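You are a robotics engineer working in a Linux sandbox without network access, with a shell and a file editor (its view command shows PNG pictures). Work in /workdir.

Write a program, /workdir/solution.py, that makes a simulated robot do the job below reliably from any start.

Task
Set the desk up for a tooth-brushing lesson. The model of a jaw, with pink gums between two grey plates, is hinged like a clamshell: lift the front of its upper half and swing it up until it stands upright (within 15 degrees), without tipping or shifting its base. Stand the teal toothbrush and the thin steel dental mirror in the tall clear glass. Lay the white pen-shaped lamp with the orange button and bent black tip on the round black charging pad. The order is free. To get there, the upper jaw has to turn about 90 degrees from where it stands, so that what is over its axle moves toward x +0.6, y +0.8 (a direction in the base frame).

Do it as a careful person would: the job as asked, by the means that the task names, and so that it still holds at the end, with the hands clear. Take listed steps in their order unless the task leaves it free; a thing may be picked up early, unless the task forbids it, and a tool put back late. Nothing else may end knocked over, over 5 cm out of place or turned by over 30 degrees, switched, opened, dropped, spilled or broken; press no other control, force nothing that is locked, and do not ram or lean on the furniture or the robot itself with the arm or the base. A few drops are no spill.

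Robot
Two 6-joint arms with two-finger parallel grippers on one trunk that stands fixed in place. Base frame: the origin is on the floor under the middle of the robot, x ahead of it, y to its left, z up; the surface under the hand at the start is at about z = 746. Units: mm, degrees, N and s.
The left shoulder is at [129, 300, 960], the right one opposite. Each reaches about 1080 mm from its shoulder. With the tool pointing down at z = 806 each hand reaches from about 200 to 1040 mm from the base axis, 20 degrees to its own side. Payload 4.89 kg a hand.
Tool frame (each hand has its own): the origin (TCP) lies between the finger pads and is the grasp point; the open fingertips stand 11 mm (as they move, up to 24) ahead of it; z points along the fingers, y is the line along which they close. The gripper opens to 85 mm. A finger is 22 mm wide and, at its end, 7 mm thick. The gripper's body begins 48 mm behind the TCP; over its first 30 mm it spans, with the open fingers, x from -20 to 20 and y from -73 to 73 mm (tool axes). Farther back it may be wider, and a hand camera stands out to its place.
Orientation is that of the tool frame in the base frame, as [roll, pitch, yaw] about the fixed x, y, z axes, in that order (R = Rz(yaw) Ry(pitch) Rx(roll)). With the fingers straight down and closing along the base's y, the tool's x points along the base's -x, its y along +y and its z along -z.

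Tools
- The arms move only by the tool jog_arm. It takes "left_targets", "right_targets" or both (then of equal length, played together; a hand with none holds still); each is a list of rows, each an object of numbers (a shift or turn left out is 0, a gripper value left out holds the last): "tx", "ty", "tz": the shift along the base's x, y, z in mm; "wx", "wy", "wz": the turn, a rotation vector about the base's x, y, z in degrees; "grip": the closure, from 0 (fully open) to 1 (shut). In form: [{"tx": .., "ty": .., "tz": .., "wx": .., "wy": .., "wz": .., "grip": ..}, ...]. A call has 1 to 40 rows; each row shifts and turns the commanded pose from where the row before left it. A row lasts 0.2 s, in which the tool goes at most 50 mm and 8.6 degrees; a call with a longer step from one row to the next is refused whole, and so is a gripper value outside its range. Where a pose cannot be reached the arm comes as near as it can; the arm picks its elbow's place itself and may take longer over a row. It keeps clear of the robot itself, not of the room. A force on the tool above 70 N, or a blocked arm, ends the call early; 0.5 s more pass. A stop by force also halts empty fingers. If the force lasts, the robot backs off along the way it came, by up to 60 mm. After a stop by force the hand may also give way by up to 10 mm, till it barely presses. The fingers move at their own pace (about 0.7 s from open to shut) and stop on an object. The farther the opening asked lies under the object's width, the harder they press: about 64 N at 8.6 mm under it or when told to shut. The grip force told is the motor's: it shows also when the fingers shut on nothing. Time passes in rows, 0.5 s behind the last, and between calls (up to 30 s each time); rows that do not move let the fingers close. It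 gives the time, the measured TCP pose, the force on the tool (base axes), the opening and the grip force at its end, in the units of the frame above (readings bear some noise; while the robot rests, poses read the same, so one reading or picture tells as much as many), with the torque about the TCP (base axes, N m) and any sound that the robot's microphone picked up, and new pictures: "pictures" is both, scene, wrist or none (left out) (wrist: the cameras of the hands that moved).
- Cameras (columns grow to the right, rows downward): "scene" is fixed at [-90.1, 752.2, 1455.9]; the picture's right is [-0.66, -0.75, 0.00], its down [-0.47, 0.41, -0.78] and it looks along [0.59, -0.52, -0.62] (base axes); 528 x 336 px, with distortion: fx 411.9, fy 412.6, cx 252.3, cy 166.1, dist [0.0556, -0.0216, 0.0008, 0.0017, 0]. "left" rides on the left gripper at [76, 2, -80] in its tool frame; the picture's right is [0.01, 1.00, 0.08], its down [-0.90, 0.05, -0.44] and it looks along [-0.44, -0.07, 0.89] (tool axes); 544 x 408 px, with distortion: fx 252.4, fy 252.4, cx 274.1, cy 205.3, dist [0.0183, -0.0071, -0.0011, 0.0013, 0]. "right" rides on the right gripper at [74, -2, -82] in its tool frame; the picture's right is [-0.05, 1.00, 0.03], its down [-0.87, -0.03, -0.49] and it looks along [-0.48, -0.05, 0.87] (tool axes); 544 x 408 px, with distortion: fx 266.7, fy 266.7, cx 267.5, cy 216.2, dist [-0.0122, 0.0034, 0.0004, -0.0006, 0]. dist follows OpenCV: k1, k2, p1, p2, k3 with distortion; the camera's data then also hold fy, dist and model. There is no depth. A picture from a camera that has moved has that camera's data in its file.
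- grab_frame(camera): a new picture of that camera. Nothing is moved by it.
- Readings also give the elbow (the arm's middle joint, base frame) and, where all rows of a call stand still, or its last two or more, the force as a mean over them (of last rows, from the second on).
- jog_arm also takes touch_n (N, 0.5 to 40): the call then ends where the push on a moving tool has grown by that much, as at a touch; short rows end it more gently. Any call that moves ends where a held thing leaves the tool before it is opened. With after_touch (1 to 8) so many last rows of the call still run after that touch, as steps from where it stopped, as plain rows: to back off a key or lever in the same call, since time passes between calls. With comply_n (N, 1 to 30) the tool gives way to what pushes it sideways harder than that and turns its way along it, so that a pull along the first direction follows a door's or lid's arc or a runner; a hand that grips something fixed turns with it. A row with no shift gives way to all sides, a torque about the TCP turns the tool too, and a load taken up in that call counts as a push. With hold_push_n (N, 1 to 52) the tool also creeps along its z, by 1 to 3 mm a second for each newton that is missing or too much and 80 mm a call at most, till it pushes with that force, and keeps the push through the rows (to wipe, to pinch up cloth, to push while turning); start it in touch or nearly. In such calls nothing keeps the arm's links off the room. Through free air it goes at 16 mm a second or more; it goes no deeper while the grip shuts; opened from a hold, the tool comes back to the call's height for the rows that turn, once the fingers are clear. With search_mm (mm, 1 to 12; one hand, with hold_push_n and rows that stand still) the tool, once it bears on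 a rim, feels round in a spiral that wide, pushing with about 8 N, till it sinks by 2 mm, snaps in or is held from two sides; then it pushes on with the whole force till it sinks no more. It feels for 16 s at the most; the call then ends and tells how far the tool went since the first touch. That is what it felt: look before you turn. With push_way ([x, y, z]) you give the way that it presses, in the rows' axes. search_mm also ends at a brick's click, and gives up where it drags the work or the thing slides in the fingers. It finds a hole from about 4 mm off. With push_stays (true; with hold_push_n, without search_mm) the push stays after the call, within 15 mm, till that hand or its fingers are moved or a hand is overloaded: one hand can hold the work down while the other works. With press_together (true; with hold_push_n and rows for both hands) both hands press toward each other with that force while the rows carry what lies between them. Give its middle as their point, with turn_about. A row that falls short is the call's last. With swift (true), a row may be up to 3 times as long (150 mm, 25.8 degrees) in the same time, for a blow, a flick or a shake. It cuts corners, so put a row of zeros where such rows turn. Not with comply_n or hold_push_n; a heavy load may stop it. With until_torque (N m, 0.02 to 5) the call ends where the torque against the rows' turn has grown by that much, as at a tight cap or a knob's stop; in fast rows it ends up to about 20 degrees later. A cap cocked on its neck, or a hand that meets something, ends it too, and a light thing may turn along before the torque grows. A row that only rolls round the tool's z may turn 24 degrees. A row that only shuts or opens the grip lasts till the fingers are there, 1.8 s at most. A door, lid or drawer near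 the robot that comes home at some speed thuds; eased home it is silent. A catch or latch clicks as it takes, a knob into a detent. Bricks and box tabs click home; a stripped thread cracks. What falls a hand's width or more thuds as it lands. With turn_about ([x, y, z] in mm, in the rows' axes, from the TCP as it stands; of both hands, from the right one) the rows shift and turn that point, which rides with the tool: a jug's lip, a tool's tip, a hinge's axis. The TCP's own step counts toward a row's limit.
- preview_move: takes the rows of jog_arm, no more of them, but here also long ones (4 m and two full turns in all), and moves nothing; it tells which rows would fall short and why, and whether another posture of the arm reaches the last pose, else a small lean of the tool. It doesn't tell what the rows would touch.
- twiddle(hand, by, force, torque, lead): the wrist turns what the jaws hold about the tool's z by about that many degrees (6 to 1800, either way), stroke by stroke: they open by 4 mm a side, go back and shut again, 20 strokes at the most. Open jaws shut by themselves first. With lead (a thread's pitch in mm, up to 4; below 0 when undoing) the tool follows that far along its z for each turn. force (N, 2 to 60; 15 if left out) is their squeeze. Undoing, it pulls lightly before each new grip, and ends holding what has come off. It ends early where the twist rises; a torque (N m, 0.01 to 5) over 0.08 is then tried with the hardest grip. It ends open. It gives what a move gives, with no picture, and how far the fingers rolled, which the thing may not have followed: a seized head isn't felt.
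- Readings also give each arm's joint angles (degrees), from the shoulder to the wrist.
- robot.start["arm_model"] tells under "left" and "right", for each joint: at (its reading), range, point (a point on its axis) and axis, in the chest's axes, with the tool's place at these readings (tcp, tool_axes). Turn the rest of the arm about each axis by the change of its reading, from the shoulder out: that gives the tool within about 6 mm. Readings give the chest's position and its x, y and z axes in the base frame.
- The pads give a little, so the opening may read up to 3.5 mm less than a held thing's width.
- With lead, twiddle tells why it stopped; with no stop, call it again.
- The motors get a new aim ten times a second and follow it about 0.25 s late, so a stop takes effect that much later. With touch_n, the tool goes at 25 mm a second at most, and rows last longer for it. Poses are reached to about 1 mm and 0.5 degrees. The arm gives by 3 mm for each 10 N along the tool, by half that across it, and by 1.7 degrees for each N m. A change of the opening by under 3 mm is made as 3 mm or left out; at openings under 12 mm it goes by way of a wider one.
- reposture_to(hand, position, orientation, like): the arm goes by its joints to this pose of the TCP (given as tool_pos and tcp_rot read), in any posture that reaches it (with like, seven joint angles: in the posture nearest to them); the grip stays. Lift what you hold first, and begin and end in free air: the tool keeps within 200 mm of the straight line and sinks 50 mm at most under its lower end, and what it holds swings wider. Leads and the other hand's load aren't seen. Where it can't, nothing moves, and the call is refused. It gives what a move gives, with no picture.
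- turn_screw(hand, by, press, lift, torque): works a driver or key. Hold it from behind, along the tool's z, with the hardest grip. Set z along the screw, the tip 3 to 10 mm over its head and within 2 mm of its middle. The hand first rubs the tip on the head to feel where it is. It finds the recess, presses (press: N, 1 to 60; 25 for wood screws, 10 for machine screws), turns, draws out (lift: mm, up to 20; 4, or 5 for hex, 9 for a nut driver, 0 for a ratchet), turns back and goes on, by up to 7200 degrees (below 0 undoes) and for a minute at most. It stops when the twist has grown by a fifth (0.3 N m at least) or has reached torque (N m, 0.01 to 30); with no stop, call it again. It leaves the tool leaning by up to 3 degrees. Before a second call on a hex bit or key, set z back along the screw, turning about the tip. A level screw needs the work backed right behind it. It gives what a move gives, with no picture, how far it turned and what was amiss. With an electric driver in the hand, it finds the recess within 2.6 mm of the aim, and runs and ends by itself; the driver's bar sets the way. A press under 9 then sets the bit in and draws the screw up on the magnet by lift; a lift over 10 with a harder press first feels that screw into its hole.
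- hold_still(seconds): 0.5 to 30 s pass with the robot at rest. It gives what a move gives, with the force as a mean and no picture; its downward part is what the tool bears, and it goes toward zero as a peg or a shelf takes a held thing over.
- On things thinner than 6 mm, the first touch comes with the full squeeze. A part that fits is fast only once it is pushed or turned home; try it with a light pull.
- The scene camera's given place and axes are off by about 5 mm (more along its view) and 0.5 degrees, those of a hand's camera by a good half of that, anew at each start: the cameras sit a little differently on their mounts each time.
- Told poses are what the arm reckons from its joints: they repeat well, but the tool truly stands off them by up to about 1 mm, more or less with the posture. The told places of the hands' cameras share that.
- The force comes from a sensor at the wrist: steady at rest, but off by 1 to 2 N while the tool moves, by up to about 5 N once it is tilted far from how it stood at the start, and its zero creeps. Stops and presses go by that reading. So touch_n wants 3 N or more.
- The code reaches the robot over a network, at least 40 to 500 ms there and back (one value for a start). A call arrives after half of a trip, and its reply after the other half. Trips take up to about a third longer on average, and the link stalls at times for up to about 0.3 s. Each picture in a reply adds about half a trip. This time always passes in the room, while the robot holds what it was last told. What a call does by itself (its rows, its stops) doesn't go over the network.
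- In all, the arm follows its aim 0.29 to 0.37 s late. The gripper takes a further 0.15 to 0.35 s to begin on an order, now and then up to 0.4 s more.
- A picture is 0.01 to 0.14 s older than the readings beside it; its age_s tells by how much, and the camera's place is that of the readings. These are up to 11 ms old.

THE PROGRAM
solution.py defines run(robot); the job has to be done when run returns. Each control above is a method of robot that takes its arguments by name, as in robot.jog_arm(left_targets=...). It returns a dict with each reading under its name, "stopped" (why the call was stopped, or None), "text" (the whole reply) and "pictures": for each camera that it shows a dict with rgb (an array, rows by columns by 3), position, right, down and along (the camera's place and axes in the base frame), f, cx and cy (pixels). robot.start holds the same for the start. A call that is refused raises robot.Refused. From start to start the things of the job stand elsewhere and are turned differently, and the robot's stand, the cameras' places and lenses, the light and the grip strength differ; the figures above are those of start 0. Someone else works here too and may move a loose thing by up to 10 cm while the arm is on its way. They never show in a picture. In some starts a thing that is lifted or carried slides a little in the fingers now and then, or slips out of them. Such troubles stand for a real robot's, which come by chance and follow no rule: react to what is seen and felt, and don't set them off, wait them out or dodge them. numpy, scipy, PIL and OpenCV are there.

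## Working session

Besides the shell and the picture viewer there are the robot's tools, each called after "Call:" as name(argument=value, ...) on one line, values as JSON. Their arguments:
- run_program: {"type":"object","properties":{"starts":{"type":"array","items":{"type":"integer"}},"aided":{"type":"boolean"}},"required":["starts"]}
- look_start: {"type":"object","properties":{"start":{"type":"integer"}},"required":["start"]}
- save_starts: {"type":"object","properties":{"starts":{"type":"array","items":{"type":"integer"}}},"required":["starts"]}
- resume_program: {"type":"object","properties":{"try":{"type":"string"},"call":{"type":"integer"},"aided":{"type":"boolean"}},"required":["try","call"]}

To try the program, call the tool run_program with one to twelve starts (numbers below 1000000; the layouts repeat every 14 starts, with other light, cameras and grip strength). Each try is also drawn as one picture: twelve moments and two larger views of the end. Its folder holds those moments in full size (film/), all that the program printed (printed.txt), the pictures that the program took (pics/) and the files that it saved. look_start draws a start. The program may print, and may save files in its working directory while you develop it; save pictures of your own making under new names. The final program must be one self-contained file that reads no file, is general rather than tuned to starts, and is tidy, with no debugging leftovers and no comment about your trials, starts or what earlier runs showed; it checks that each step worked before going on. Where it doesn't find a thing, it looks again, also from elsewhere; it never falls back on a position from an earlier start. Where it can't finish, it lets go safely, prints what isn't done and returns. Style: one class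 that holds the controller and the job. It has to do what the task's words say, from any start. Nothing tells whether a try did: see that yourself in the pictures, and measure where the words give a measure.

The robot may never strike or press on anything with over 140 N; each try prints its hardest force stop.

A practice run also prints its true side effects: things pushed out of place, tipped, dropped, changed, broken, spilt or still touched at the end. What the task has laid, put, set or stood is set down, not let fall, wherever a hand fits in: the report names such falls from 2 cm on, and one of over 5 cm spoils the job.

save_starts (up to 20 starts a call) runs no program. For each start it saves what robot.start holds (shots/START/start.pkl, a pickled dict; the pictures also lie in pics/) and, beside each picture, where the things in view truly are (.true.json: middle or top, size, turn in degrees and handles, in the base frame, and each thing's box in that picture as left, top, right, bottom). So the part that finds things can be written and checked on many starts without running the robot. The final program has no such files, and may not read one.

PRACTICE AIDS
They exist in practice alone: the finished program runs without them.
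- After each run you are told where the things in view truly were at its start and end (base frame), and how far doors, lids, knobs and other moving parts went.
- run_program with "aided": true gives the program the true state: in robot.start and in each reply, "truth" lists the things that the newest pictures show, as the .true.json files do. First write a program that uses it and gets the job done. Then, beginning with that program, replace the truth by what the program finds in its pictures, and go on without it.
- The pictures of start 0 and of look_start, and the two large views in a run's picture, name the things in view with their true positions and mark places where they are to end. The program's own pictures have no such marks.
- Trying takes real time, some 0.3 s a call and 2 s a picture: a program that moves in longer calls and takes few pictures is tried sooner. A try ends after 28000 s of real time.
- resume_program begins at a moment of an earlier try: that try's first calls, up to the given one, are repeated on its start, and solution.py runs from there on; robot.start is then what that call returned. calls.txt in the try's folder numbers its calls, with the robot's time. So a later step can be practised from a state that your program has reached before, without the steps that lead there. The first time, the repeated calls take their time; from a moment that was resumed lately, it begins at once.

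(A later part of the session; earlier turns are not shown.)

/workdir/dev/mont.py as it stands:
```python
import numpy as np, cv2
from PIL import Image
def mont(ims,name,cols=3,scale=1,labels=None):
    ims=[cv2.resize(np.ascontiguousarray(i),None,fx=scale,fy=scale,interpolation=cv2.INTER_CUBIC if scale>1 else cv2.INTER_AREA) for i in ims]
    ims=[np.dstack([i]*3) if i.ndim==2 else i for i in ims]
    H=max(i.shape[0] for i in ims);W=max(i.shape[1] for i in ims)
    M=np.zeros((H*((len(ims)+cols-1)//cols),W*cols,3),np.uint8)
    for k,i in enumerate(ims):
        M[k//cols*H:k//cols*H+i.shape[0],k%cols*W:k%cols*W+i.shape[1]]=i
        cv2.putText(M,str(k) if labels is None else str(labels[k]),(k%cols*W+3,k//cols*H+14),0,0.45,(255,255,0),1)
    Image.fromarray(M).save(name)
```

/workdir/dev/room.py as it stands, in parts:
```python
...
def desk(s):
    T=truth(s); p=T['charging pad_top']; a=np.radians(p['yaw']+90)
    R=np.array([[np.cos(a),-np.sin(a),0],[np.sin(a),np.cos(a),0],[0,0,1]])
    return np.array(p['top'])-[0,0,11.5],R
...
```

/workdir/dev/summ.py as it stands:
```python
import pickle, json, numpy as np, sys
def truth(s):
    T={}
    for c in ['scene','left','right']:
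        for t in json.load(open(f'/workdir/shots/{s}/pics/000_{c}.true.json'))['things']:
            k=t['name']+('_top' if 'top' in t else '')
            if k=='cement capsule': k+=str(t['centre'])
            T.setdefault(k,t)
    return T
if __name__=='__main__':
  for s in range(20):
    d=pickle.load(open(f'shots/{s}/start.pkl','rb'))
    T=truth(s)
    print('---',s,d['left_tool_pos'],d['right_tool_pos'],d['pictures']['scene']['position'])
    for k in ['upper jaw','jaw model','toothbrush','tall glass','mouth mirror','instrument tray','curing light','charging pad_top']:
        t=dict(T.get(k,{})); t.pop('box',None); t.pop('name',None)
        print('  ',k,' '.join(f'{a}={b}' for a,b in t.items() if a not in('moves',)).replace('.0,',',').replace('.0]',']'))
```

View /workdir/dev/a.png

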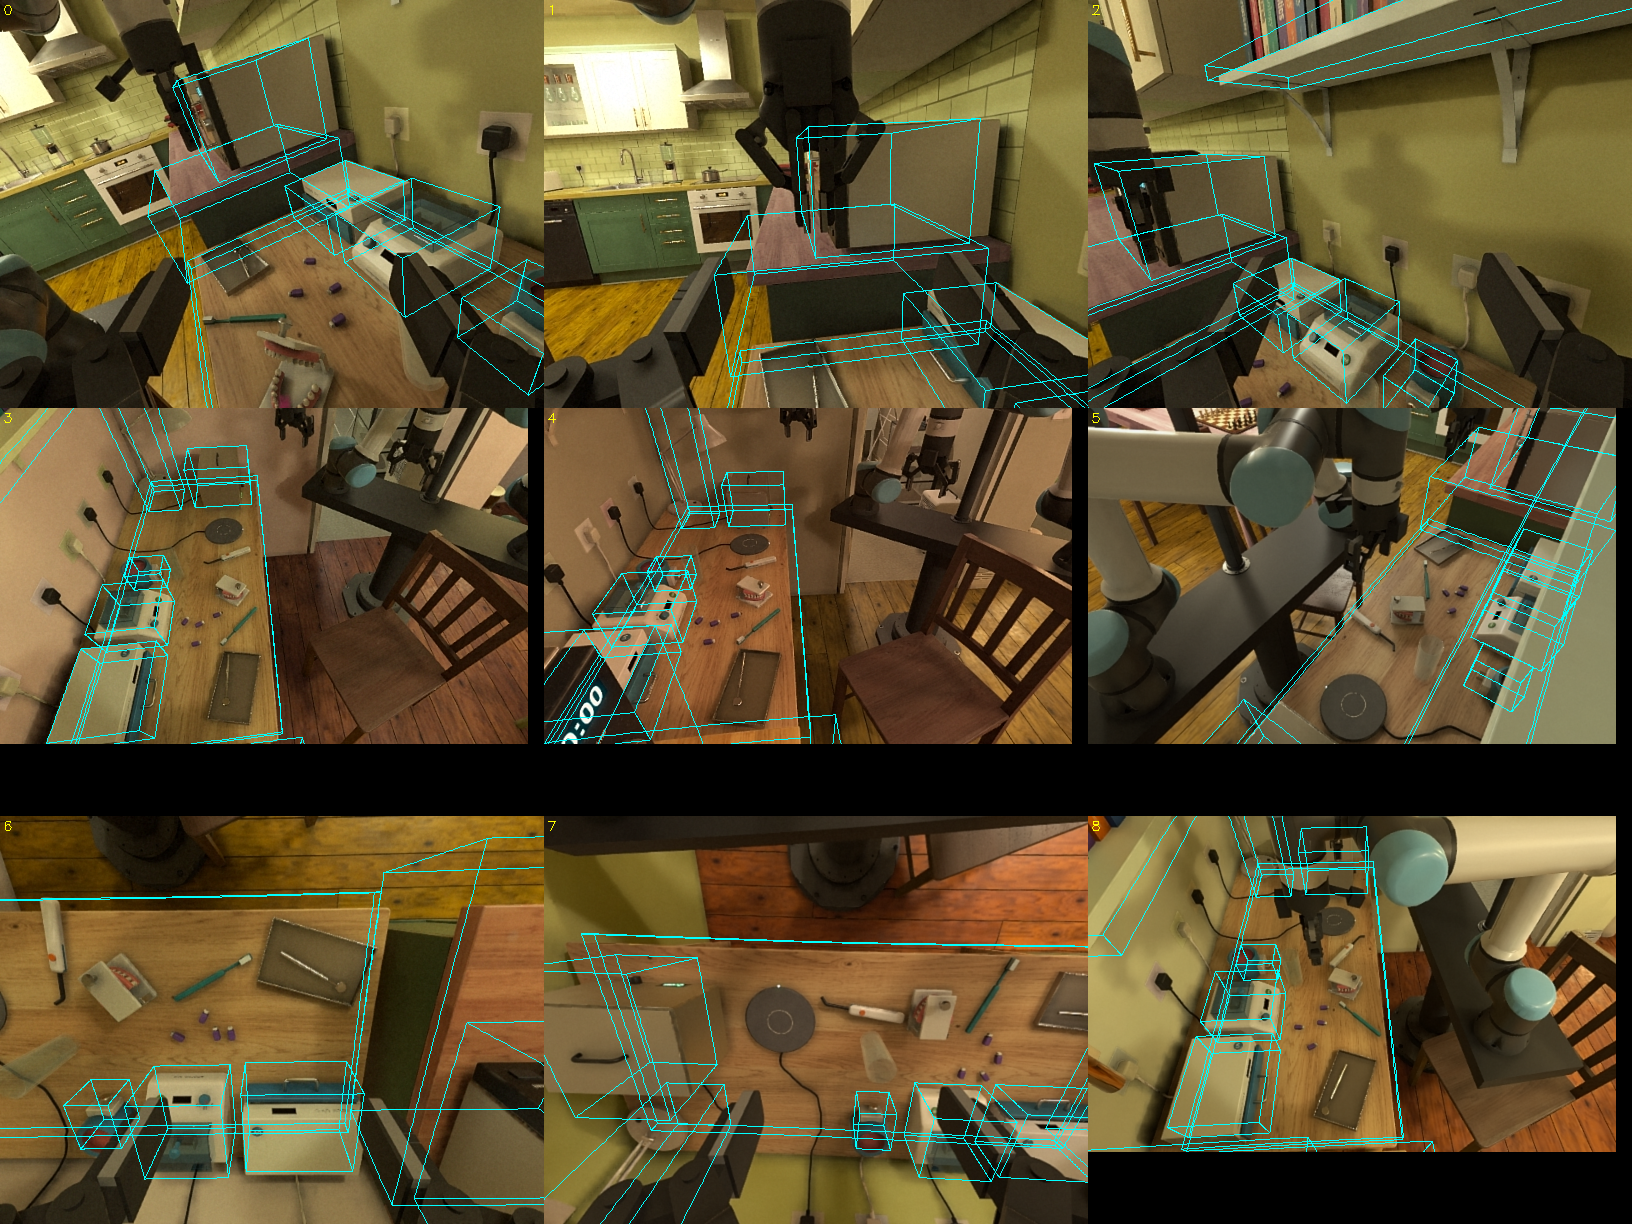

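```bash
cd /workdir/dev
cat > p1_geo.py <<'E'
"""Sets the desk up for a tooth-brushing lesson.

The lamp is laid on its pad and the jaw is swung open by its knob. The mirror and the toothbrush
are picked up across the handle, handed over so that they are held by the head, and lowered into
the glass till they stand on its bottom. Lengths are in mm; poses are 4 x 4 matrices.
"""
from itertools import product
from types import SimpleNamespace as Record

import cv2
import numpy as np
from scipy import ndimage, optimize
from scipy.spatial.transform import Rotation

HANDS = ("left", "right")
OTHER = {"left": "right", "right": "left"}
EX, EY, EZ = np.eye(3)

# The arms and grippers.
UPPER_ARM, FOREARM, WRIST_LINK, WRIST_OFFSET, TOOL_LENGTH = 425.0, 392.0, 100.0, 134.0, 242.0
FULL_OPENING, FINGERTIP, FINGER_HALF_WIDTH = 85.0, 24.0, 11.0

# A long thing's frame lies on its axis, with x toward its head or tip and z up as it lies.
LONG_THINGS = {
    "lamp": Record(ends=(-65, 137), radius=12.0, axis_height=11.0, opening=44.0,
                   grips=(5, -8, 16, -20, -35)),
    "toothbrush": Record(ends=(0, 180), radius=6.0, axis_height=5.5, opening=28.0,
                         grips=(80, 65, 95, 50, 35, 20), head_depth=24.0, head_rolls=(0, 180)),
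    "mirror": Record(ends=(0, 150), radius=3.5, axis_height=3.5, opening=19.0,
                     grips=(58, 45, 72, 32, 18), head_depth=21.0, head_rolls=(90, 270)),
}
# The jaw's frame lies on its hinge, with y along the hinge and x away from the teeth.
HINGE_HEIGHT, KNOB = 46.0, np.array([-76.0, 0.0, 28.0])
GLASS_HEIGHT, GLASS_FLOOR, GLASS_FOOT_RADIUS, GLASS_RIM_RADIUS = 140.0, 8.0, 23.0, 29.0
PAD_RADIUS, PAD_HEIGHT = 83.0, 11.5

# The desk's frame lies on its top under the pad's middle, with x toward the wall.
DESK_FRONT = -155.0
KEEP_OUT = {
    "desk": ((DESK_FRONT, -460, -300), (450, 850, 0)),
    "wall": ((440, -2000, -800), (900, 3000, 2000)),
    "side wall": ((-700, -900, -800), (900, -490, 2000)),
    "shelf": ((210, -500, 620), (450, 850, 1000)),
    "shelf brackets": ((290, -500, 450), (450, 850, 620)),
    "bath": ((-145, -370, 0), (145, -175, 215)),
    "desk lamp": ((50, -400, 0), (450, -160, 560)),
    "wax pot": ((232, 190, 0), (360, 295, 90)),
    "mixer": ((170, 355, 0), (390, 535, 130)),
    "steriliser": ((175, 565, 0), (390, 795, 115)),
    "counter": ((-190, 885, -800), (450, 3000, 165)),
    "microwave": ((-20, 900, 0), (450, 3000, 2000)),
}


# ---------------------------------------------------------------- poses

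def unit(v):
    return v / np.maximum(np.linalg.norm(v, axis=-1, keepdims=True), 1e-9)


def shift(x=0.0, y=0.0, z=0.0):
    pose = np.eye(4)
    pose[:3, 3] = x, y, z
    return pose


def turn(axis, degrees):
    pose = np.eye(4)
    pose[:3, :3] = cv2.Rodrigues(np.radians(degrees) * np.asarray(axis, float))[0]
    return pose


def frame(origin, z, x):
    """The pose at origin whose z axis is z and whose x axis is as near to x as can be."""
    z = unit(z)
    x = unit(x - z * (x @ z))
    pose = shift(*origin)
    pose[:3, :3] = np.column_stack([x, np.cross(z, x), z])
    return pose


def flat_pose(x, y, z, yaw):
    return shift(x, y, z) @ turn(EZ, yaw)


def yaw_of(pose):
    return np.degrees(np.arctan2(pose[1, 0], pose[0, 0]))


def inverse(pose):
    return np.linalg.inv(pose)


def carry(poses, points):
    """Points (n, 3) given in one or many frames, told in the frame outside."""
    return np.asarray(points, float) @ np.swapaxes(poses[..., :3, :3], -1, -2) \
        + poses[..., None, :3, 3]


def steps_of(path):
    """The shifts and turns (rotation vectors, degrees) from each pose of a path to the next."""
    turns = path[1:, :3, :3] @ np.swapaxes(path[:-1, :3, :3], 1, 2)
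    return np.diff(path[:, :3, 3], axis=0), Rotation.from_matrix(turns).as_rotvec(degrees=True)


def gap_between(start, goal):
    """How far two poses are apart, in mm and in degrees."""
    return [np.linalg.norm(step) for step in steps_of(np.array([start, goal]))]


def straight(start, goal, mm=25.0, degrees=5.0):
    """The shortest path between two poses, in steps no longer than those given."""
    (move,), (spin,) = steps_of(np.array([start, goal]))
    count = int(np.ceil(max(np.linalg.norm(move) / mm, np.linalg.norm(spin) / degrees, 1)))
    share = np.linspace(0, 1, count + 1)[:, None]
    path = np.tile(start, (count + 1, 1, 1))
    path[:, :3, :3] = Rotation.from_rotvec(share * spin, degrees=True).as_matrix() @ start[:3, :3]
    path[:, :3, 3] += share * move
    return path


# ---------------------------------------------------------------- arms and obstacles

def posture(arm, poses):
    """Where the arm's joints lie for these tool poses, and whether it reaches them with ease."""
    pointing = poses[:, :3, 2]
    centre = poses[:, :3, 3] - TOOL_LENGTH * pointing
    away = centre - arm.base
    span = np.hypot(away[:, 0], away[:, 1])
    heading = np.arctan2(away[:, 1], away[:, 0]) \
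        - np.arcsin(np.clip(arm.side * WRIST_OFFSET / span, -1, 1))
    ahead = np.column_stack([np.cos(heading), np.sin(heading), 0 * heading])
    across = np.cross(EZ, ahead)
    link = unit(np.cross(pointing, across))
    wrist = centre - WRIST_LINK * link
    out, up = np.sum((wrist - arm.base) * ahead, axis=1), wrist[:, 2] - arm.base[2]
    stretch = np.hypot(out, up)
    cosine = (UPPER_ARM ** 2 + stretch ** 2 - FOREARM ** 2) / (2 * UPPER_ARM * stretch)
    rise = (np.arctan2(up, out) + np.arccos(np.clip(cosine, -1, 1)))[:, None]
    elbow = arm.base + UPPER_ARM * (np.cos(rise) * ahead + np.sin(rise) * EZ)
    roll = np.degrees(np.arctan2(np.sum(link * poses[:, :3, 1], axis=1),
                                 -np.sum(link * poses[:, :3, 0], axis=1)))
    reached = (stretch < UPPER_ARM + FOREARM - 7) & (out > 170) & (np.abs(roll) < 168) \
        & (np.abs(np.sum(pointing * across, axis=1)) < 0.93)
    return Record(centre=centre, wrist=wrist, elbow=elbow, link=link, roll=roll,
                  inward=arm.side * across, stretch=stretch, reached=reached)


def sweep(arm, start, goal, mm, degrees):
    """A straight path on which the wrist rolls the way round that its joint allows."""
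    ends = np.array([start, goal])
    rolls = posture(arm, ends).roll
    count = 1
    while True:
        share = np.linspace(0, 1, count + 1)
        path = start + share[:, None, None] * (goal - start)
        pointing = path[:, :3, 2] = unit(path[:, :3, 2])
        link = posture(arm, path).link
        roll = np.radians(rolls[0] + share * (rolls[1] - rolls[0]))[:, None]
        path[:, :3, 0] = np.cross(link, pointing) * np.sin(roll) - link * np.cos(roll)
        path[:, :3, 1] = np.cross(pointing, path[:, :3, 0])
        moves, spins = (np.linalg.norm(step, axis=1).max() for step in steps_of(path))
        excess = max(moves / mm, spins / degrees, abs(rolls[1] - rolls[0]) / count / 90)
        if excess <= 1 or count > 200:
            return path
        count = int(np.ceil(count * excess))


def gripper_balls(opening):
    """Balls (x, y, z, radius) that cover the gripper and its camera, in the tool frame."""
    half = opening / 2
    tip = FINGERTIP - 13 * (opening / FULL_OPENING) ** 3
    finger = [(x, half + 4, tip - 4, 4.5) for x in (-7, 0, 7)]
    finger += [(x, half + 7, tip - back, 8) for x in (-5, 5) for back in (14, 24, 34)]
    finger += [(0, half + 16, tip - 50, 18), (0, half / 2 + 36, -45, 19), (0, half / 6 + 52, -65, 18)]
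    body = [(0, 0, -60, 28), (0, 0, -95, 43), (0, 0, -135, 42), (0, 0, -175, 43), (0, 0, -215, 46),
            (0, 0, -262, 52), (88, 0, -98, 24), (58, 0, -108, 16), (-42, 0, -104, 27)]
    return np.array(finger + [(x, -y, z, r) for x, y, z, r in finger] + body, float)


def rod_balls(name, pose):
    """Balls that cover a long thing at the given pose."""
    thing = LONG_THINGS[name]
    along = np.linspace(thing.ends[0] + thing.radius, thing.ends[1] - thing.radius, 14)
    return np.column_stack([carry(pose, np.outer(along, EX)), np.full(len(along), thing.radius)])


def arm_balls(arm, poses, tool_balls):
    """The middles (poses, n, 3) and radii (n) of balls that cover the arm with its tool."""
    joints = posture(arm, poses)
    forearm_end = joints.wrist - WRIST_OFFSET * joints.inward
    shoulder, upper_end = (p + 138 * joints.inward for p in (arm.base, joints.elbow))
    links = [(joints.centre, joints.wrist - 20 * joints.link, 4, 52),
             (joints.wrist, forearm_end - 15 * joints.inward, 4, 54),
             (forearm_end, joints.elbow, 8, 56),
             (joints.elbow, upper_end + 20 * joints.inward, 3, 75),
             (upper_end, shoulder, 7, 68)]
    middles = [carry(poses, tool_balls[:, :3])] + [np.linspace(a, b, n, axis=1) for a, b, n, _ in links]
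    radii = [tool_balls[:, 3]] + [np.full(n, radius) for _, _, n, radius in links]
    return np.concatenate(middles, axis=1), np.concatenate(radii)


def block(pose, low, high, rounding=0.0):
    """An obstacle: a box in the given frame, widened all round in x and y by rounding."""
    low, high = np.array(low, float), np.array(high, float)
    return Record(to_local=inverse(pose @ shift(*(low + high) / 2)), half=(high - low) / 2,
                  rounding=rounding)


def distance_to(obstacle, points):
    outside = np.abs(carry(obstacle.to_local, points)) - obstacle.half
    sideways = np.hypot(np.maximum(outside[..., 0], 0), np.maximum(outside[..., 1], 0))
    return np.hypot(np.maximum(sideways - obstacle.rounding, 0), np.maximum(outside[..., 2], 0))


E
cat > p3_job.py <<'E'
# ---------------------------------------------------------------- the job

class Lesson:
    """Drives the robot through the job. A step that fails raises RuntimeError and is tried anew."""

    def __init__(self, robot):
        self.robot = robot
        self.reading = robot.start
        chest = np.array(robot.start["chest position"])
        self.arms = {hand: Record(base=chest + robot.start["arm_model"][hand]["point"][0], side=side)
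                     for hand, side in zip(HANDS, (-1, 1))}
        self.mounts = {hand: inverse(self.pose(hand)) @ camera_pose(robot.start["pictures"][hand])
                       for hand in HANDS}
        self.corrections = {camera: np.eye(4) for camera in HANDS + ("scene",)}
        self.desk = None
        self.places = {}
        self.jaw_angle = 0.0
        self.clutter = []
        self.loads = dict.fromkeys(HANDS)

    # ------------------------------------------------------------ moving

    def pose(self, hand):
        pose = shift(*self.reading[hand + "_tool_pos"])
        pose[:3, :3] = Rotation.from_euler("xyz", self.reading[hand + "_tcp_rot"], degrees=True).as_matrix()
        return pose

    def opening(self, hand):
        return self.reading[hand + "_grip_width"]

    def jog(self, hand, rows, **options):
        """Plays rows on one hand and tells why they were stopped, if they were."""
        for first in range(0, len(rows), 40):
            self.reading = self.robot.jog_arm(**{hand + "_targets": rows[first:first + 40]}, **options)
            if self.reading["stopped"]:
                return self.reading["stopped"]
        return None

    def play(self, hand, path, **options):
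        keys = ("tx", "ty", "tz", "wx", "wy", "wz")
        rows = [dict(zip(keys, map(float, step))) for step in np.hstack(steps_of(path))]
        return self.jog(hand, rows + [{"tx": 0.0}], **options)

    def follow(self, hand, path):
        """Moves along a path and makes sure that the hand arrived."""
        stopped = self.play(hand, path)
        mm, degrees = gap_between(self.pose(hand), path[-1])
        if stopped or mm > 10 or degrees > 4:
            raise RuntimeError(stopped or f"the {hand} hand fell {mm:.0f} mm short")

    def move(self, hand, goal, mm=15.0):
        """Moves straight to a pose near by, and takes out what error is left."""
        self.follow(hand, straight(self.pose(hand), goal, mm, 3.0))
        if gap_between(self.pose(hand), goal)[0] > 0.8:
            self.follow(hand, straight(self.pose(hand), goal, mm, 3.0))

    def feel(self, hand, goal, mm=1.0, force=3.0):
        """Creeps toward a pose and tells whether something was touched on the way."""
        stopped = self.play(hand, straight(self.pose(hand), goal, mm, 1.0), touch_n=force)
        return bool(stopped)

    def set_fingers(self, hand, opening):
        grip = float(np.clip(1 - opening / FULL_OPENING, 0, 1))
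        self.jog(hand, [{"grip": grip}] + [{"tx": 0.0}] * 4)

    # ------------------------------------------------------------ planning

    def obstacles(self, ignore=()):
        found = [(name, block(self.desk, *corners)) for name, corners in KEEP_OUT.items()]
        found += [("clutter", block(shift(*spot), (0, 0, -7), (0, 0, 7), 18)) for spot in self.clutter]
        for name, pose in self.places.items():
            if name == "glass":
                filled = bool(self.in_glass)
                found.append((name, block(pose, (0, 0, 0), (0, 0, GLASS_HEIGHT), GLASS_RIM_RADIUS + 1)))
                if filled:
                    top = GLASS_FLOOR + max(LONG_THINGS[rod].ends[1] for rod in self.in_glass)
                    found.append((name, block(pose, (0, 0, GLASS_HEIGHT), (0, 0, top), 48)))
            elif name == "jaw":
                upper = pose @ turn(EY, self.jaw_angle)
                found += [(name, block(pose, (-93, -42, -HINGE_HEIGHT), (9, 42, 4))),
                          (name, block(upper, (-92, -38, -22), (6, 38, 7))),
                          (name, block(upper @ shift(*KNOB), (0, 0, -22), (0, 0, 6), 10))]
            elif name == "pad":
                found.append((name, block(pose, (0, 0, 0), (0, 0, PAD_HEIGHT), PAD_RADIUS)))
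            else:
                thing = LONG_THINGS[name]
                found.append((name, block(pose, (thing.ends[0], 0, -thing.radius),
                                          (thing.ends[1], 0, thing.radius + 3), thing.radius)))
        return [obstacle for name, obstacle in found if name not in ignore]

    def tool_balls(self, hand, opening=None, load=None):
        balls = gripper_balls(self.opening(hand) if opening is None else opening)
        load = load or self.loads[hand]
        return np.vstack([balls, rod_balls(load.name, load.pose)]) if load else balls

    def room(self, hand, poses, opening=None, ignore=(), load=None):
        """For each pose, the arm's least distance from the furniture and things; -inf out of reach."""
        reached = posture(self.arms[hand], poses).reached
        result = np.full(len(poses), -np.inf)
        if reached.any():
            middles, radii = arm_balls(self.arms[hand], poses[reached], self.tool_balls(hand, opening, load))
            result[reached] = np.min([(distance_to(obstacle, middles) - radii).min(axis=1)
                                      for obstacle in self.obstacles(ignore)], axis=0)
        return result

    def arms_apart(self, hand, poses, other_pose=None):
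        """The least distance between the two arms while one goes through these poses."""
        other = OTHER[hand]
        other_pose = self.pose(other) if other_pose is None else other_pose
        mine, my_radii = arm_balls(self.arms[hand], poses, self.tool_balls(hand))
        theirs, their_radii = arm_balls(self.arms[other], other_pose[None], self.tool_balls(other))
        spans = np.linalg.norm(mine[:, :, None] - theirs[0], axis=-1)
        return (spans - my_radii[:, None] - their_radii).min()

    def route(self, hand, goal, mind_other=True):
        """The lowest path to a pose that keeps clear of everything, or None."""
        arm, start = self.arms[hand], self.pose(hand)
        pace = (32.0, 6.0) if self.loads[hand] else (45.0, 8.0)
        ends = np.array([start, goal])
        margin = min(22.0, self.room(hand, ends).min() - 2)
        apart = min(25.0, self.arms_apart(hand, ends) - 2)
        if mind_other and self.arms_apart(hand, goal[None]) < 5:
            return None
        lowest = min(start[2, 3], goal[2, 3])
        for pull, rise in product((0, 90, 200), (None, 0, 40, 80, 130, 180, 240, 320, 400)):
            stops = [start, goal]
            if rise is not None:
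                vias = [shift(*pull * unit(arm.base - end[:3, 3])[:2], max(lowest + rise - end[2, 3], 0)) @ end
                        for end in ends]
                stops = [start, *vias, goal]
            legs = [sweep(arm, a, b, *pace)[1:] for a, b in zip(stops, stops[1:]) if not np.allclose(a, b)]
            path = np.concatenate([start[None]] + legs + [goal[None]])
            if self.room(hand, path[1:]).min() > max(margin, -25) \
                    and (not mind_other or self.arms_apart(hand, path) > apart):
                return path
        return None

    def travel(self, hand, goal):
        """Goes to a pose through free air; the other arm makes way if it has to."""
        path = self.route(hand, goal)
        if path is None and not self.loads[OTHER[hand]]:
            self.park(OTHER[hand])
            path = self.route(hand, goal)
        if path is None:
            raise RuntimeError(f"no free way for the {hand} hand")
        self.follow(hand, path)

    def park(self, hand):
        """Takes a hand up and out to its own side."""
        arm = self.arms[hand]
        for out, aside, up in ((380, 60, 190), (380, -40, 190), (330, -150, 220), (330, 120, 260)):
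            goal = frame(arm.base + (out, -arm.side * aside, up), -EZ, -EX)
            path = self.route(hand, goal) if self.room(hand, goal[None])[0] > 25 else None
            if path is not None:
                self.follow(hand, path)
                return

    def best(self, options, wanted, least, **how):
        """Of options (cost, hand, poses), the cheapest, where room short of that wanted counts as cost."""
        scores = np.full(len(options), np.inf)
        for hand in HANDS:
            mine = [i for i, option in enumerate(options) if option.hand == hand]
            if mine:
                starts = np.cumsum([0] + [len(options[i].poses) for i in mine[:-1]])
                poses = np.concatenate([options[i].poses for i in mine])
                room = np.minimum.reduceat(self.room(hand, poses, **how), starts)
                costs = [options[i].cost for i in mine] + 100 * (np.maximum(wanted - room, 0) / wanted) ** 2
                scores[mine] = np.where(room > least, costs, np.inf)
        if not np.isfinite(scores).any():
            raise RuntimeError("there is no room or reach for the hand")
        return options[int(np.argmin(scores))]

    # ------------------------------------------------------------ looking

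    def snap(self, camera):
        picture = self.robot.grab_frame(camera=camera)["pictures"][camera]
        return make_view(camera, picture, self.corrections[camera])

    def look(self, hands, target, distance, toward=EZ, top=None, either_way=True):
        """Pictures a target from about the direction toward, with top at the picture's top."""
        options = []
        sides = [unit(toward + np.tan(np.radians(lean)) * turn(EZ, around)[:3, 0])
                 for lean, around in [(0, 0), *product((12, 25, 40, 55), range(0, 360, 45))]]
        for hand in hands:
            now, mount = self.pose(hand), self.mounts[hand]
            aim = inverse(frame(mount[:3, 3], mount[:3, :3] @ (0, -0.2, 1), EX))
            for side, around, scale in product(sides, range(0, 360, 30), (1, 1.4)):
                up = turn(EZ, around)[:3, :3] @ (now[:3, 0] if top is None else top)
                pose = frame(target + scale * distance * side, -side, up) @ aim
                astray = min(around, 360 - around)
                astray = min(astray, 180 - astray) if either_way else astray
                cost = np.degrees(np.arccos(min(side @ unit(toward), 1))) + 40 * (scale - 1) \
                    + (0 if top is None else 0.3 * astray) + 3 * (1 - pose[:3, 0] @ now[:3, 0]) \
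                    + 0.01 * np.linalg.norm(pose[:3, 3] - now[:3, 3])
                options.append(Record(cost=cost, hand=hand, poses=pose[None]))
        choice = self.best(options, 45, 20)
        self.travel(choice.hand, choice.poses[0])
        return self.snap(choice.hand)

    # ------------------------------------------------------------ picking and placing

    def plan_pick(self, name):
        """The best way to take a lying thing across its body, from above."""
        thing, place = LONG_THINGS[name], self.places[name]
        options = []
        for hand, (rank, along), flip, pitch, lean in product(
                HANDS, enumerate(thing.grips), (0, 180), (0, 12, -12, 22, -22, 32, -32, 40, -40),
                (0, 8, -8, 16, -16, 26, -26)):
            corner = FINGER_HALF_WIDTH * np.sin(np.radians(abs(pitch))) \
                + (thing.opening / 2 + 7) * np.sin(np.radians(abs(lean)))
            grasp = place @ shift(along, 0, corner + 1 - thing.axis_height) @ turn(EX, 180 + lean) \
                @ turn(EY, pitch) @ shift(0.2 * pitch, 0, -FINGERTIP) @ turn(EZ, flip)
            poses = [shift(z=45) @ grasp, shift(z=20) @ grasp, grasp]
            if name == "lamp":
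                poses.append(frame(self.places["pad"][:3, 3] + 60 * EZ, -EZ, -self.desk[:3, 0]))
            cost = 3 * rank + 0.5 * abs(pitch) + (12 / thing.radius) * abs(lean) \
                + 0.03 * np.linalg.norm(poses[-1][:3, 3] - self.arms[hand].base) \
                + 2 * (1 - grasp[:3, 0] @ self.pose(hand)[:3, 0])
            options.append(Record(cost=cost, hand=hand, poses=np.array(poses), grasp=grasp, lean=lean))
        return self.best(options, 14, 1, opening=thing.opening, ignore=(name, "desk"))

    def pick(self, name):
        thing = LONG_THINGS[name]
        plan = self.plan_pick(name)
        hand, grasp = plan.hand, plan.grasp
        self.travel(hand, shift(z=45) @ grasp)
        self.confirm(name, hand)
        self.set_fingers(hand, thing.opening)
        self.move(hand, shift(z=22) @ grasp)
        if self.feel(hand, shift(z=4) @ grasp, mm=3.0):
            self.move(hand, shift(z=45) @ grasp)
            raise RuntimeError(f"the fingers met something beside the {name}")
        if self.feel(hand, shift(z=-8) @ grasp):
            self.move(hand, shift(z=1.2) @ self.pose(hand))
        self.set_fingers(hand, 0)
        if abs(self.opening(hand) - 2 * thing.radius + 1.5) > 3.5:
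            self.set_fingers(hand, thing.opening)
            self.move(hand, shift(z=45) @ grasp)
            raise RuntimeError(f"the fingers missed the {name}")
        held = inverse(self.pose(hand)) @ self.places.pop(name) @ turn(EX, plan.lean)
        held[1, 3] = 0
        self.loads[hand] = Record(name=name, pose=held)
        self.move(hand, shift(z=45) @ self.pose(hand), mm=10)
        return hand

    def lay_lamp(self):
        self.locate("lamp")
        hand = self.pick("lamp")
        self.check_load(hand)
        thing, load = LONG_THINGS["lamp"], self.loads[hand]
        now = yaw_of(self.pose(hand) @ load.pose)
        options = []
        for spin in range(-180, 180, 15):
            place = flat_pose(*self.places["pad"][:3, 3], now + spin) \
                @ shift(-20, 0, PAD_HEIGHT + thing.axis_height)
            pose = place @ inverse(load.pose)
            options.append(Record(cost=0.1 * abs(spin), hand=hand, place=place,
                                  poses=np.array([shift(z=30) @ pose, pose])))
        plan = self.best(options, 40, 3, opening=thing.opening, ignore=("pad", "desk"))
        self.travel(hand, plan.poses[0])
        self.check_load(hand)
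        self.move(hand, shift(z=5) @ plan.poses[1])
        self.feel(hand, shift(z=-6) @ plan.poses[1])
        self.set_fingers(hand, thing.opening)
        self.loads[hand] = None
        self.places["lamp"] = plan.place
        self.move(hand, shift(z=60) @ self.pose(hand))
        self.set_fingers(hand, FULL_OPENING)

    # ------------------------------------------------------------ the jaw

    def plan_swing(self, goal):
        """The best way to hold the knob and take it round the hinge to the angle goal."""
        jaw = self.places["jaw"]
        options = []
        for hand, flip, slant in product(HANDS, (0, 180), range(10, 101, 6)):
            hold = shift(*KNOB) @ turn(EY, 180 - slant) @ turn(EZ, flip) @ shift(z=-13)
            poses = [jaw @ turn(EY, angle) @ hold for angle in np.linspace(self.jaw_angle, goal, 12)]
            poses = np.array([poses[0] @ shift(z=-45), *poses, poses[-1] @ shift(z=-45)])
            if np.abs(np.diff(posture(self.arms[hand], poses).roll)).max() < 90:
                cost = 0.5 * max(abs(slant - self.jaw_angle) + 8, abs(slant - goal)) \
                    + 0.01 * np.linalg.norm(poses[0][:3, 3] - self.pose(hand)[:3, 3])
                options.append(Record(cost=cost, hand=hand, poses=poses, hold=hold, goal=goal))
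        return self.best(options, 25, 5, opening=36, ignore=("jaw",))

    def open_jaw(self):
        self.locate("jaw")
        plan = self.plan_swing(89)
        hand = plan.hand
        self.travel(hand, plan.poses[0])
        self.confirm("jaw", hand)
        self.set_fingers(hand, 36)
        self.move(hand, plan.poses[1], mm=10)
        self.set_fingers(hand, 13)
        arc = [self.places["jaw"] @ turn(EY, angle) @ plan.hold
               for angle in np.linspace(self.jaw_angle, plan.goal, 36)]
        self.follow(hand, np.array(arc))
        self.jaw_angle = plan.goal
        self.set_fingers(hand, 36)
        self.move(hand, plan.poses[-1], mm=10)
        self.set_fingers(hand, FULL_OPENING)

    # ------------------------------------------------------------ the mirror and the toothbrush

    def head_holds(self, name):
        """Tool poses, in a rod's frame, that hold its head from beyond its end."""
        thing = LONG_THINGS[name]
        origin = (thing.ends[1] - thing.head_depth + FINGERTIP) * EX
        return [frame(origin, -EX, EZ) @ turn(EZ, roll) for roll in thing.head_rolls]

    def side_holds(self, giver):
        """Tool poses, in a held rod's frame, that hold its handle beside the giver's fingers."""
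        taken = carry(inverse(self.loads[giver].pose), [(FINGERTIP - 4) * EZ])[0, 0]
        along = taken + 48 if taken < 55 else taken - 42
        return [shift(along) @ turn(EX, around) @ shift(z=-12) @ turn(EZ, flip)
                for around, flip in product((0, 90, 270), (0, 180))]

    def plan_handover(self, giver, holds):
        """Where the giver should hold its rod out, and which of the holds the other hand takes."""
        taker, load = OTHER[giver], self.loads[giver]
        middle = np.mean(LONG_THINGS[load.name].ends)
        toward = unit((self.arms[taker].base - self.arms[giver].base))
        spots = carry(self.desk, list(product(range(-500, 101, 60), range(0, 701, 70), (130, 190, 260))))
        attitudes = []
        for around, tilt, roll in product((0, 25, -25, 50, -50), (45, 60, 30, 80), (0, 90, 180, 270)):
            tool = turn(EZ, around) @ frame((0, 0, 0), -EZ, toward) @ turn(EY, tilt) @ turn(EZ, roll)
            tool = shift(*-carry(tool @ load.pose, [middle * EX])[0]) @ tool
            for hold in holds:
                pointing = (tool @ load.pose @ hold)[:3, 2]
                if pointing[2] < 0.2 and pointing @ toward < -0.2:
                    cost = 0.1 * abs(around) + 20 * (pointing[2] + 1) ** 2 + 20 * (tool[2, 2] + 1) ** 2
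                    attitudes.append((cost, tool, hold))
        local = carry(inverse(self.desk), spots)
        below = spots - np.outer(local[:, 2] - 20, EZ)
        free = np.min([distance_to(obstacle, below) for obstacle in self.obstacles(("desk", "clutter"))], axis=0)
        spot_costs = 0.3 * np.maximum(DESK_FRONT + 140 - local[:, 0], 0) + 0.1 * local[:, 2] \
            + 0.2 * np.maximum(100 - free, 0) + 0.02 * np.linalg.norm(spots - self.pose(giver)[:3, 3], axis=1)
        costs = spot_costs[:, None] + [cost for cost, _, _ in attitudes]
        order = np.argsort(costs, axis=None)
        for batch in np.array_split(order, max(len(order) // 300, 1)):
            pairs = list(zip(*np.unravel_index(batch, costs.shape)))
            gives = np.array([shift(*spots[i]) @ attitudes[k][1] for i, k in pairs])
            takes = gives @ load.pose @ np.array([attitudes[k][2] for _, k in pairs])
            room = np.min([self.room(giver, gives), self.room(giver, gives @ shift(z=-70)),
                           self.room(taker, takes), self.room(taker, takes @ shift(z=-60))], axis=0)
            for index in np.flatnonzero(room > 35):
                return gives[index], attitudes[pairs[index][1]][2]
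        raise RuntimeError("there is no place to hand the rod over")

    def hand_over(self, giver, holds):
        taker, load = OTHER[giver], self.loads[giver]
        give, hold = self.plan_handover(giver, holds)
        self.travel(giver, give)
        self.travel(taker, give @ load.pose @ hold @ shift(z=-60))
        self.check_load(giver, taker)
        take = self.pose(giver) @ load.pose @ hold
        self.set_fingers(taker, 36)
        self.move(taker, take @ shift(z=-35))
        self.move(taker, take, mm=8)
        self.set_fingers(taker, 0)
        self.snap(taker); self.snap(giver)
        self.loads[taker] = Record(name=load.name, pose=inverse(hold))
        self.set_fingers(giver, 36)
        self.loads[giver] = None
        self.move(giver, self.pose(giver) @ shift(z=-70))
        self.set_fingers(giver, FULL_OPENING)
        self.check_load(taker, giver)
        return taker

    def plan_insertion(self, hand, load, offset):
        """The best way to bring a rod's foot over the glass and down to its bottom."""
        foot = self.places["glass"][:3, 3] + offset
        options = []
        for around, (lean, way) in product(range(0, 360, 20), [(0, 0), *product((8, 16), range(0, 360, 45))]):
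            upright = turn(EZ, around) @ turn(EY, -90) @ inverse(load.pose)
            leaning = turn(turn(EZ, way)[:3, 0], lean) @ upright
            poses = np.array([shift(*foot + (GLASS_HEIGHT + 28) * EZ) @ leaning,
                              shift(*foot + (GLASS_HEIGHT - 20) * EZ) @ leaning,
                              shift(*foot + (GLASS_HEIGHT - 70) * EZ) @ upright,
                              shift(*foot + GLASS_FLOOR * EZ) @ upright])
            rolls = posture(self.arms[hand], np.array([self.pose(hand), poses[0]])).roll
            options.append(Record(cost=lean + 0.05 * abs(rolls[1] - rolls[0]), hand=hand, poses=poses))
        return self.best(options, 35, 8, opening=20, ignore=("glass", "desk", "clutter", "lamp", "toothbrush"))

    def stand(self, name):
        self.locate("glass")
        self.locate(name)
        hand = self.pick(name)
        self.check_load(hand)
        holds = self.head_holds(name)
        offset = self.desk[:3, 1] * (-9 if self.in_glass else 9)
        try:
            self.plan_insertion(OTHER[hand], Record(name=name, pose=inverse(holds[0])), offset)
        except RuntimeError:
            hand = self.hand_over(hand, self.side_holds(hand))
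        hand = self.hand_over(hand, holds)
        plan = self.plan_insertion(hand, self.loads[hand], offset)
        self.travel(hand, plan.poses[0])
        self.check_load(hand)
        self.confirm("glass", hand)
        self.feel(hand, plan.poses[1], mm=4)
        self.snap(hand)
        self.feel(hand, plan.poses[2], mm=4)
        self.feel(hand, shift(z=10) @ plan.poses[3], mm=4)
        self.feel(hand, shift(z=-10) @ plan.poses[3])
        self.snap(hand)
        self.set_fingers(hand, 2 * LONG_THINGS[name].radius + 12)
        self.loads[hand] = None
        self.in_glass.append(name)
        self.move(hand, shift(z=60) @ self.pose(hand), mm=6)
        self.set_fingers(hand, FULL_OPENING)
        self.snap(hand)


E
cat > p2_vision.py <<'E'
def camera_pose(picture):
    pose = shift(*picture["position"])
    pose[:3, :3] = np.column_stack([picture["right"], picture["down"], picture["along"]])
    return pose


def make_view(camera, picture, correction):
    return Record(camera=camera, picture=picture)


E
cat > tail_aided.py <<'E'
import pickle, time, traceback
class Spy:
    def __init__(s, robot):
        s.r=robot; s.start=robot.start; s.Refused=robot.Refused; s.T={}; s.log=[]; s.tag=''; s.last=robot.start; s.n=0; s.job=None
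        s.upd(robot.start)
        for c in ('scene','left','right'): s.keep(c,robot.start,'start')
    def upd(s,r):
        s.fresh=[]
        for t in r.get('truth',[]) or []:
            k=t['name']+('_top' if 'top' in t else ''); s.T[k]=t; s.fresh.append(k)
    def keep(s,c,r,tag):
        j=s.job
        s.log.append(dict(tag=tag,cam=c,n=s.n,pic=r['pictures'][c],T=dict(s.T),fresh=s.fresh,read={k:v for k,v in s.last.items() if k not in('pictures','truth','text','arm_model')},
            loads={h:(l.name,l.pose.copy()) for h,l in j.loads.items() if l} if j else {}, places={k:v.copy() for k,v in j.places.items()} if j else {}))
    def grab_frame(s,camera):
        r=s.r.grab_frame(camera=camera); s.n+=1; s.upd(r); s.keep(camera,r,s.tag or traceback.extract_stack()[-3].name); return r
    def jog_arm(s,**k):
        r=s.r.jog_arm(**k); s.n+=1; s.last=r
        h='left' if 'left_targets' in k else 'right'; rows=k[h+'_targets']
        if r['stopped'] or 'grip' in rows[0] or 'touch_n' in k or 'sound' in r['text']:
            print(f"  [{s.n}] t={r['time']} {h} grip={rows[0].get('grip',-1):.2f} w={r[h+'_grip_width']} gf={r[h+'_gripper_force']} pos={r[h+'_tool_pos']} F={r[h+'_contact_force']} {r['stopped'] or ''}",[l for l in r['text'].split('\n') if 'sound' in l] or '')
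        return r
    def __getattr__(s,a): return getattr(s.r,a)
NAMES={'lamp':'curing light','toothbrush':'toothbrush','mirror':'mouth mirror','glass':'tall glass','jaw':'upper jaw'}
class Aided(Lesson):
    def true(s,name):
        T=s.robot.T; t=T[NAMES[name]]; z=s.desk[2,3]
        if name=='glass': return shift(*t['centre'][:2],z)
        if name=='jaw':
            s.jaw_angle=t['now']; return flat_pose(*t['pivot'],np.degrees(np.arctan2(t['axis'][1],t['axis'][0]))-90)
        th=LONG_THINGS[name]
        return flat_pose(*t['centre'][:2],t['foot_top_z'][0]+th.axis_height,t['yaw'])@shift(-np.mean(th.ends),4 if name=='lamp' else 0)
    def locate(s,name):
        s.robot.tag='locate '+name
        s.places[name]=p=s.true(name)
        if name in LONG_THINGS:
            h=s.plan_pick(name).hand
            c=carry(p,[np.mean(LONG_THINGS[name].ends)*EX])[0]
            s.look([h],c,200,top=p[:3,0])
        elif name=='jaw':
            c=carry(p,[(-45,0,5)])[0]
            s.look(HANDS,c,190,toward=unit(EZ+0.7*p[:3,1]))
            s.look(HANDS,c,190,toward=unit(EZ-0.7*p[:3,1]))
            s.look(HANDS,c,180,top=-p[:3,0])
        else:
            s.look(HANDS,p[:3,3]+100*EZ,230)
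            s.look(HANDS,p[:3,3]+80*EZ,260,toward=unit(EZ+0.7*s.desk[:3,1]))
        s.places[name]=s.true(name); s.robot.tag=''
        if gap_between(p,s.places[name])[0]>3: print('MOVED',name,gap_between(p,s.places[name]))
    def confirm(s,name,hand):
        s.robot.tag='confirm '+name; s.snap(hand); s.robot.tag=''
        g=gap_between(s.true(name),s.places[name])
        if g[0]>3: print('MOVED at confirm',name,g); s.places[name]=s.true(name); raise RuntimeError('moved')
    def check_load(s,hand,other=None):
        l=s.loads[hand]; s.robot.tag='load '+l.name; s.snap(hand)
        if other: s.snap(other)
        s.robot.tag=''
        t=s.robot.T[NAMES[l.name]]; P=s.pose(hand); c=carry(l.pose,[np.mean(LONG_THINGS[l.name].ends)*EX])[0]
        print('load',l.name,hand,'centre err in tool',np.round(carry(inverse(P),[t['centre']])[0]-c,1),'tilt',t['tilt'],'exp',round(np.degrees(np.arccos((P@l.pose)[2,2]))),NAMES[l.name] in s.robot.fresh)
    def survey(s):
        s.robot.tag='survey'; d=s.desk
        for hand,ys in (('left',(620,480,400)),('right',(120,200,300))):
            for y,top,tw in zip(ys,((-1,0,0),(0,1,0),(0,-1,0)),((-.3,0,1),(0.1,.45,1),(0.1,-.45,1))):
                try: s.look([hand],carry(d,[(0,y,0)])[0],340,toward=unit(d[:3,:3]@tw),top=d[:3,:3]@top,either_way=False)
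                except RuntimeError as e: print('survey',hand,e)
        s.robot.tag=''
def run(robot):
    spy=Spy(robot); s=Aided(spy); spy.job=s; s.in_glass=[]
    try:
        p=spy.T['charging pad_top']; s.desk=flat_pose(*p['top'][:2],p['top'][2]-11.5,p['yaw']+90)
        s.places['pad']=s.desk
        for n in NAMES: s.places[n]=s.true(n)
        s.survey()
        for f in (s.lay_lamp,s.open_jaw,lambda:s.stand('mirror'),lambda:s.stand('toothbrush')):
            for k in range(2):
                print('STEP',f.__name__,spy.last['time'],'cpu',round(time.process_time(),1))
                try: f(); break
                except RuntimeError as e:
                    print('FAIL',e,traceback.format_exc()[-500:])
                    for h in HANDS:
                        s.loads[h]=None; s.set_fingers(h,40); s.play(h,straight(s.pose(h),shift(z=60)@s.pose(h))); s.set_fingers(h,85); s.snap(h)
        spy.tag='final'
        s.look(HANDS,s.places['glass'][:3,3]+100*EZ,260); s.look(HANDS,s.places['glass'][:3,3]+100*EZ,260,toward=unit(EZ-s.desk[:3,0]))
        j=s.places['jaw']; s.look(HANDS,j[:3,3]+20*EZ,260,toward=unit(EZ-j[:3,0])); s.look(HANDS,j[:3,3]+20*EZ,260,toward=unit(EZ+j[:3,1]))
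        s.look(HANDS,s.desk[:3,3],260)
        for h in HANDS: s.park(h)
    finally:
        pickle.dump(spy.log,open('log.pkl','wb'))
E
cat p1_geo.py p2_vision.py p3_job.py tail_aided.py > ../solution.py; df -h /workdir | tail -1
```

```text
/dev/vda        252G  1.5G   80G   2% /
```

Call:
run_program(starts=[0], aided=true)

```text
start 0: the program crashed; ended at 320 s after 150 calls; force stops 0; side effects: none; picture: runs/003_start0/film.png
truly, at the start (base frame, mm): upper jaw middle [460.0, 198.0, 793.0], turned to -0.0 degrees (shut 0.0, open 95.0); toothbrush middle [406.0, 385.0, 753.0], turned 156.0 degrees; tall glass middle [639.0, 174.0, 816.0], turned 39.0 degrees; mouth mirror middle [433.0, 570.0, 753.0], turned 96.0 degrees; curing light middle [611.0, 65.0, 757.0], turned -3.0 degrees; charging pad top [539.0, -119.0, 757.0], turned -84.0 degrees; curing light button middle [610.0, 69.0, 769.0], slid to -0.0 (shut 0.0, open 2.0); charging pad middle [539.0, -119.0, 751.0], turned -84.0 degrees; sterilising start button middle [730.0, 497.0, 853.0], slid to -0.0 (shut 0.0, open 2.0); cement capsule middle [585.0, 471.0, 753.0], turned 147.0 degrees; instrument tray middle [406.0, 581.0, 753.0], turned -162.0 degrees; cement capsule middle [524.0, 394.0, 753.0], turned 159.0 degrees; mixing time dial middle [693.0, 383.0, 815.0], turned to -50.0 degrees (shut -50.0, open 50.0); jaw model middle [466.0, 205.0, 771.0], turned -37.0 degrees; bath lid middle [568.0, -388.0, 941.0], turned -84.0 degrees; cement capsule middle [597.0, 366.0, 753.0], turned -168.0 degrees
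truly, at the end (base frame, mm): upper jaw middle [493.0, 238.0, 842.0], turned to 86.6 degrees (shut 0.0, open 95.0); toothbrush middle [641.0, 168.0, 845.0], turned -100.0 degrees; tall glass middle [639.0, 174.0, 816.0], turned 39.0 degrees; mouth mirror middle [633.0, 189.0, 829.0], turned 126.0 degrees; curing light middle [546.0, -133.0, 768.0], turned -48.0 degrees; charging pad top [539.0, -119.0, 757.0], turned -84.0 degrees; jaw model middle [468.0, 206.0, 771.0], turned -38.0 degrees; cement capsule middle [569.0, 297.0, 753.0], turned -168.0 degrees; charging pad middle [539.0, -119.0, 751.0], turned -84.0 degrees; cement capsule middle [524.0, 394.0, 753.0], turned 159.0 degrees; cement capsule middle [597.0, 366.0, 753.0], turned -168.0 degrees; mixer start button middle [706.0, 289.0, 810.0], slid to -0.0 (shut 0.0, open 2.0); wax heat dial middle [749.0, 148.0, 773.0], turned to 0.0 degrees (shut 0.0, open 120.0); left study desk drawer middle [569.0, 359.0, 650.0], slid to 0.0 (shut 0.0, open 425.0); mixing time dial middle [693.0, 383.0, 815.0], turned to -50.0 degrees (shut -50.0, open 50.0); instrument tray middle [406.0, 581.0, 753.0], turned -162.0 degrees
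truly, parts that move: upper jaw turns from 0 (shut) to 95 (open) degrees: -0 at the start, -0 to 86.6 on the way, 86.6 at the end; curing light button slides from 0 (shut) to 2 (open) mm: -0 at the start, -0 to -0 on the way, -0 at the end; sterilising start button slides from 0 (shut) to 2 (open) mm: -0 at the start, -0 to -0 on the way, -0 at the end; mixing time dial turns from -50 (shut) to 50 (open) degrees: -50 at the start, -50 to -50 on the way, -50 at the end; sterilising box drawer slides from 0 (shut) to 125 (open) mm: 0 at the start, 0 to 0 on the way, 0 at the end; mixer start button slides from 0 (shut) to 2 (open) mm: -0 at the start, -0 to -0 on the way, -0 at the end; capsule mixer hood turns from 0 (shut) to 85 (open) degrees: -0 at the start, -0 to -0 on the way, -0 at the end; wax heat dial turns from 0 (shut) to 120 (open) degrees: 0 at the start, 0 to 0 on the way, 0 at the end
 in row 8 (left hand): the force on the tool changed by as much as was asked; the commanded pose now lies on the row's line, as far along as the tool got 
  [112] t=244.6 left grip=1.00 w=11.8 gf=64.1 pos=[415.1, 381.1, 770.5] F=[0.2, 0.4, 0.2]  
load toothbrush left centre err in tool [-0.2  0.7 -1.8] tilt 0 exp 0 True
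load toothbrush left centre err in tool [ 0.5  0.7 -1.5] tilt 45 exp 45 True
  [120] t=260.8 right grip=0.58 w=36.3 gf=0.1 pos=[528.1, 266.7, 981.7] F=[0.1, -1.7, 0.1]  
  [123] t=267.2 right grip=1.00 w=11.8 gf=63.2 pos=[528.2, 310.1, 940.8] F=[-1.4, -1.9, -0.1]  
  [126] t=270.5 left grip=0.58 w=36.3 gf=0.0 pos=[527.4, 393.7, 883.0] F=[0.0, 0.7, -1.6]  
  [128] t=275.4 left grip=0.00 w=85.1 gf=0.0 pos=[526.8, 443.2, 932.3] F=[0.5, 0.7, -1.4]  
load toothbrush right centre err in tool [ 0.9  0.3 -0.4] tilt 45 exp 45 True
load toothbrush right centre err in tool [ 1.9 -0.4 -0.6] tilt 90 exp 90 True
  [134] t=285.2 right grip=-1.00 w=11.8 gf=63.6 pos=[640.1, 165.1, 1045.5] F=[0.3, -0.6, 0.6]  
  [136] t=289.5 right grip=-1.00 w=11.8 gf=63.8 pos=[640.2, 165.3, 995.8] F=[-0.1, -0.1, 0.8]  
  [137] t=293.4 right grip=-1.00 w=11.8 gf=64.2 pos=[640.3, 165.4, 944.3] F=[-0.3, 0.0, 0.3]  
  [138] t=297.0 right grip=-1.00 w=11.8 gf=63.6 pos=[640.2, 165.7, 934.6] F=[-0.2, 0.2, 0.2] stopped in row 13 (right hand): the force on the tool changed by as much as was asked; the commanded pose now lies on the row's line, as far along as the tool got 
  [140] t=299.8 right grip=0.72 w=23.7 gf=0.1 pos=[640.3, 165.7, 934.6] F=[0.3, -0.4, 0.4]  
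  [142] t=306.0 right grip=0.00 w=84.7 gf=0.0 pos=[640.0, 165.1, 994.7] F=[-0.9, 0.0, -0.3]  
Traceback (most recent call last):
  File "solution.py", line 723, in run
    j=s.places['jaw']; s.look(HANDS,j[:3,3]+20*EZ,260,toward=unit(EZ-j[:3,0])); s.look(HANDS,j[:3,3]+20*EZ,260,toward=unit(EZ+j[:3,1]))
                                                                                ~~~~~~^^^^^^^^^^^^^^^^^^^^^^^^^^^^^^^^^^^^^^^^^^^^^^^^^
  File "solution.py", line 422, in look
    self.travel(choice.hand, choice.poses[0])
    ~~~~~~~~~~~^^^^^^^^^^^^^^^^^^^^^^^^^^^^^^
  File "solution.py", line 370, in travel
    raise RuntimeError(f"no free way for the {hand} hand")
RuntimeError: no free way for the right hand
```

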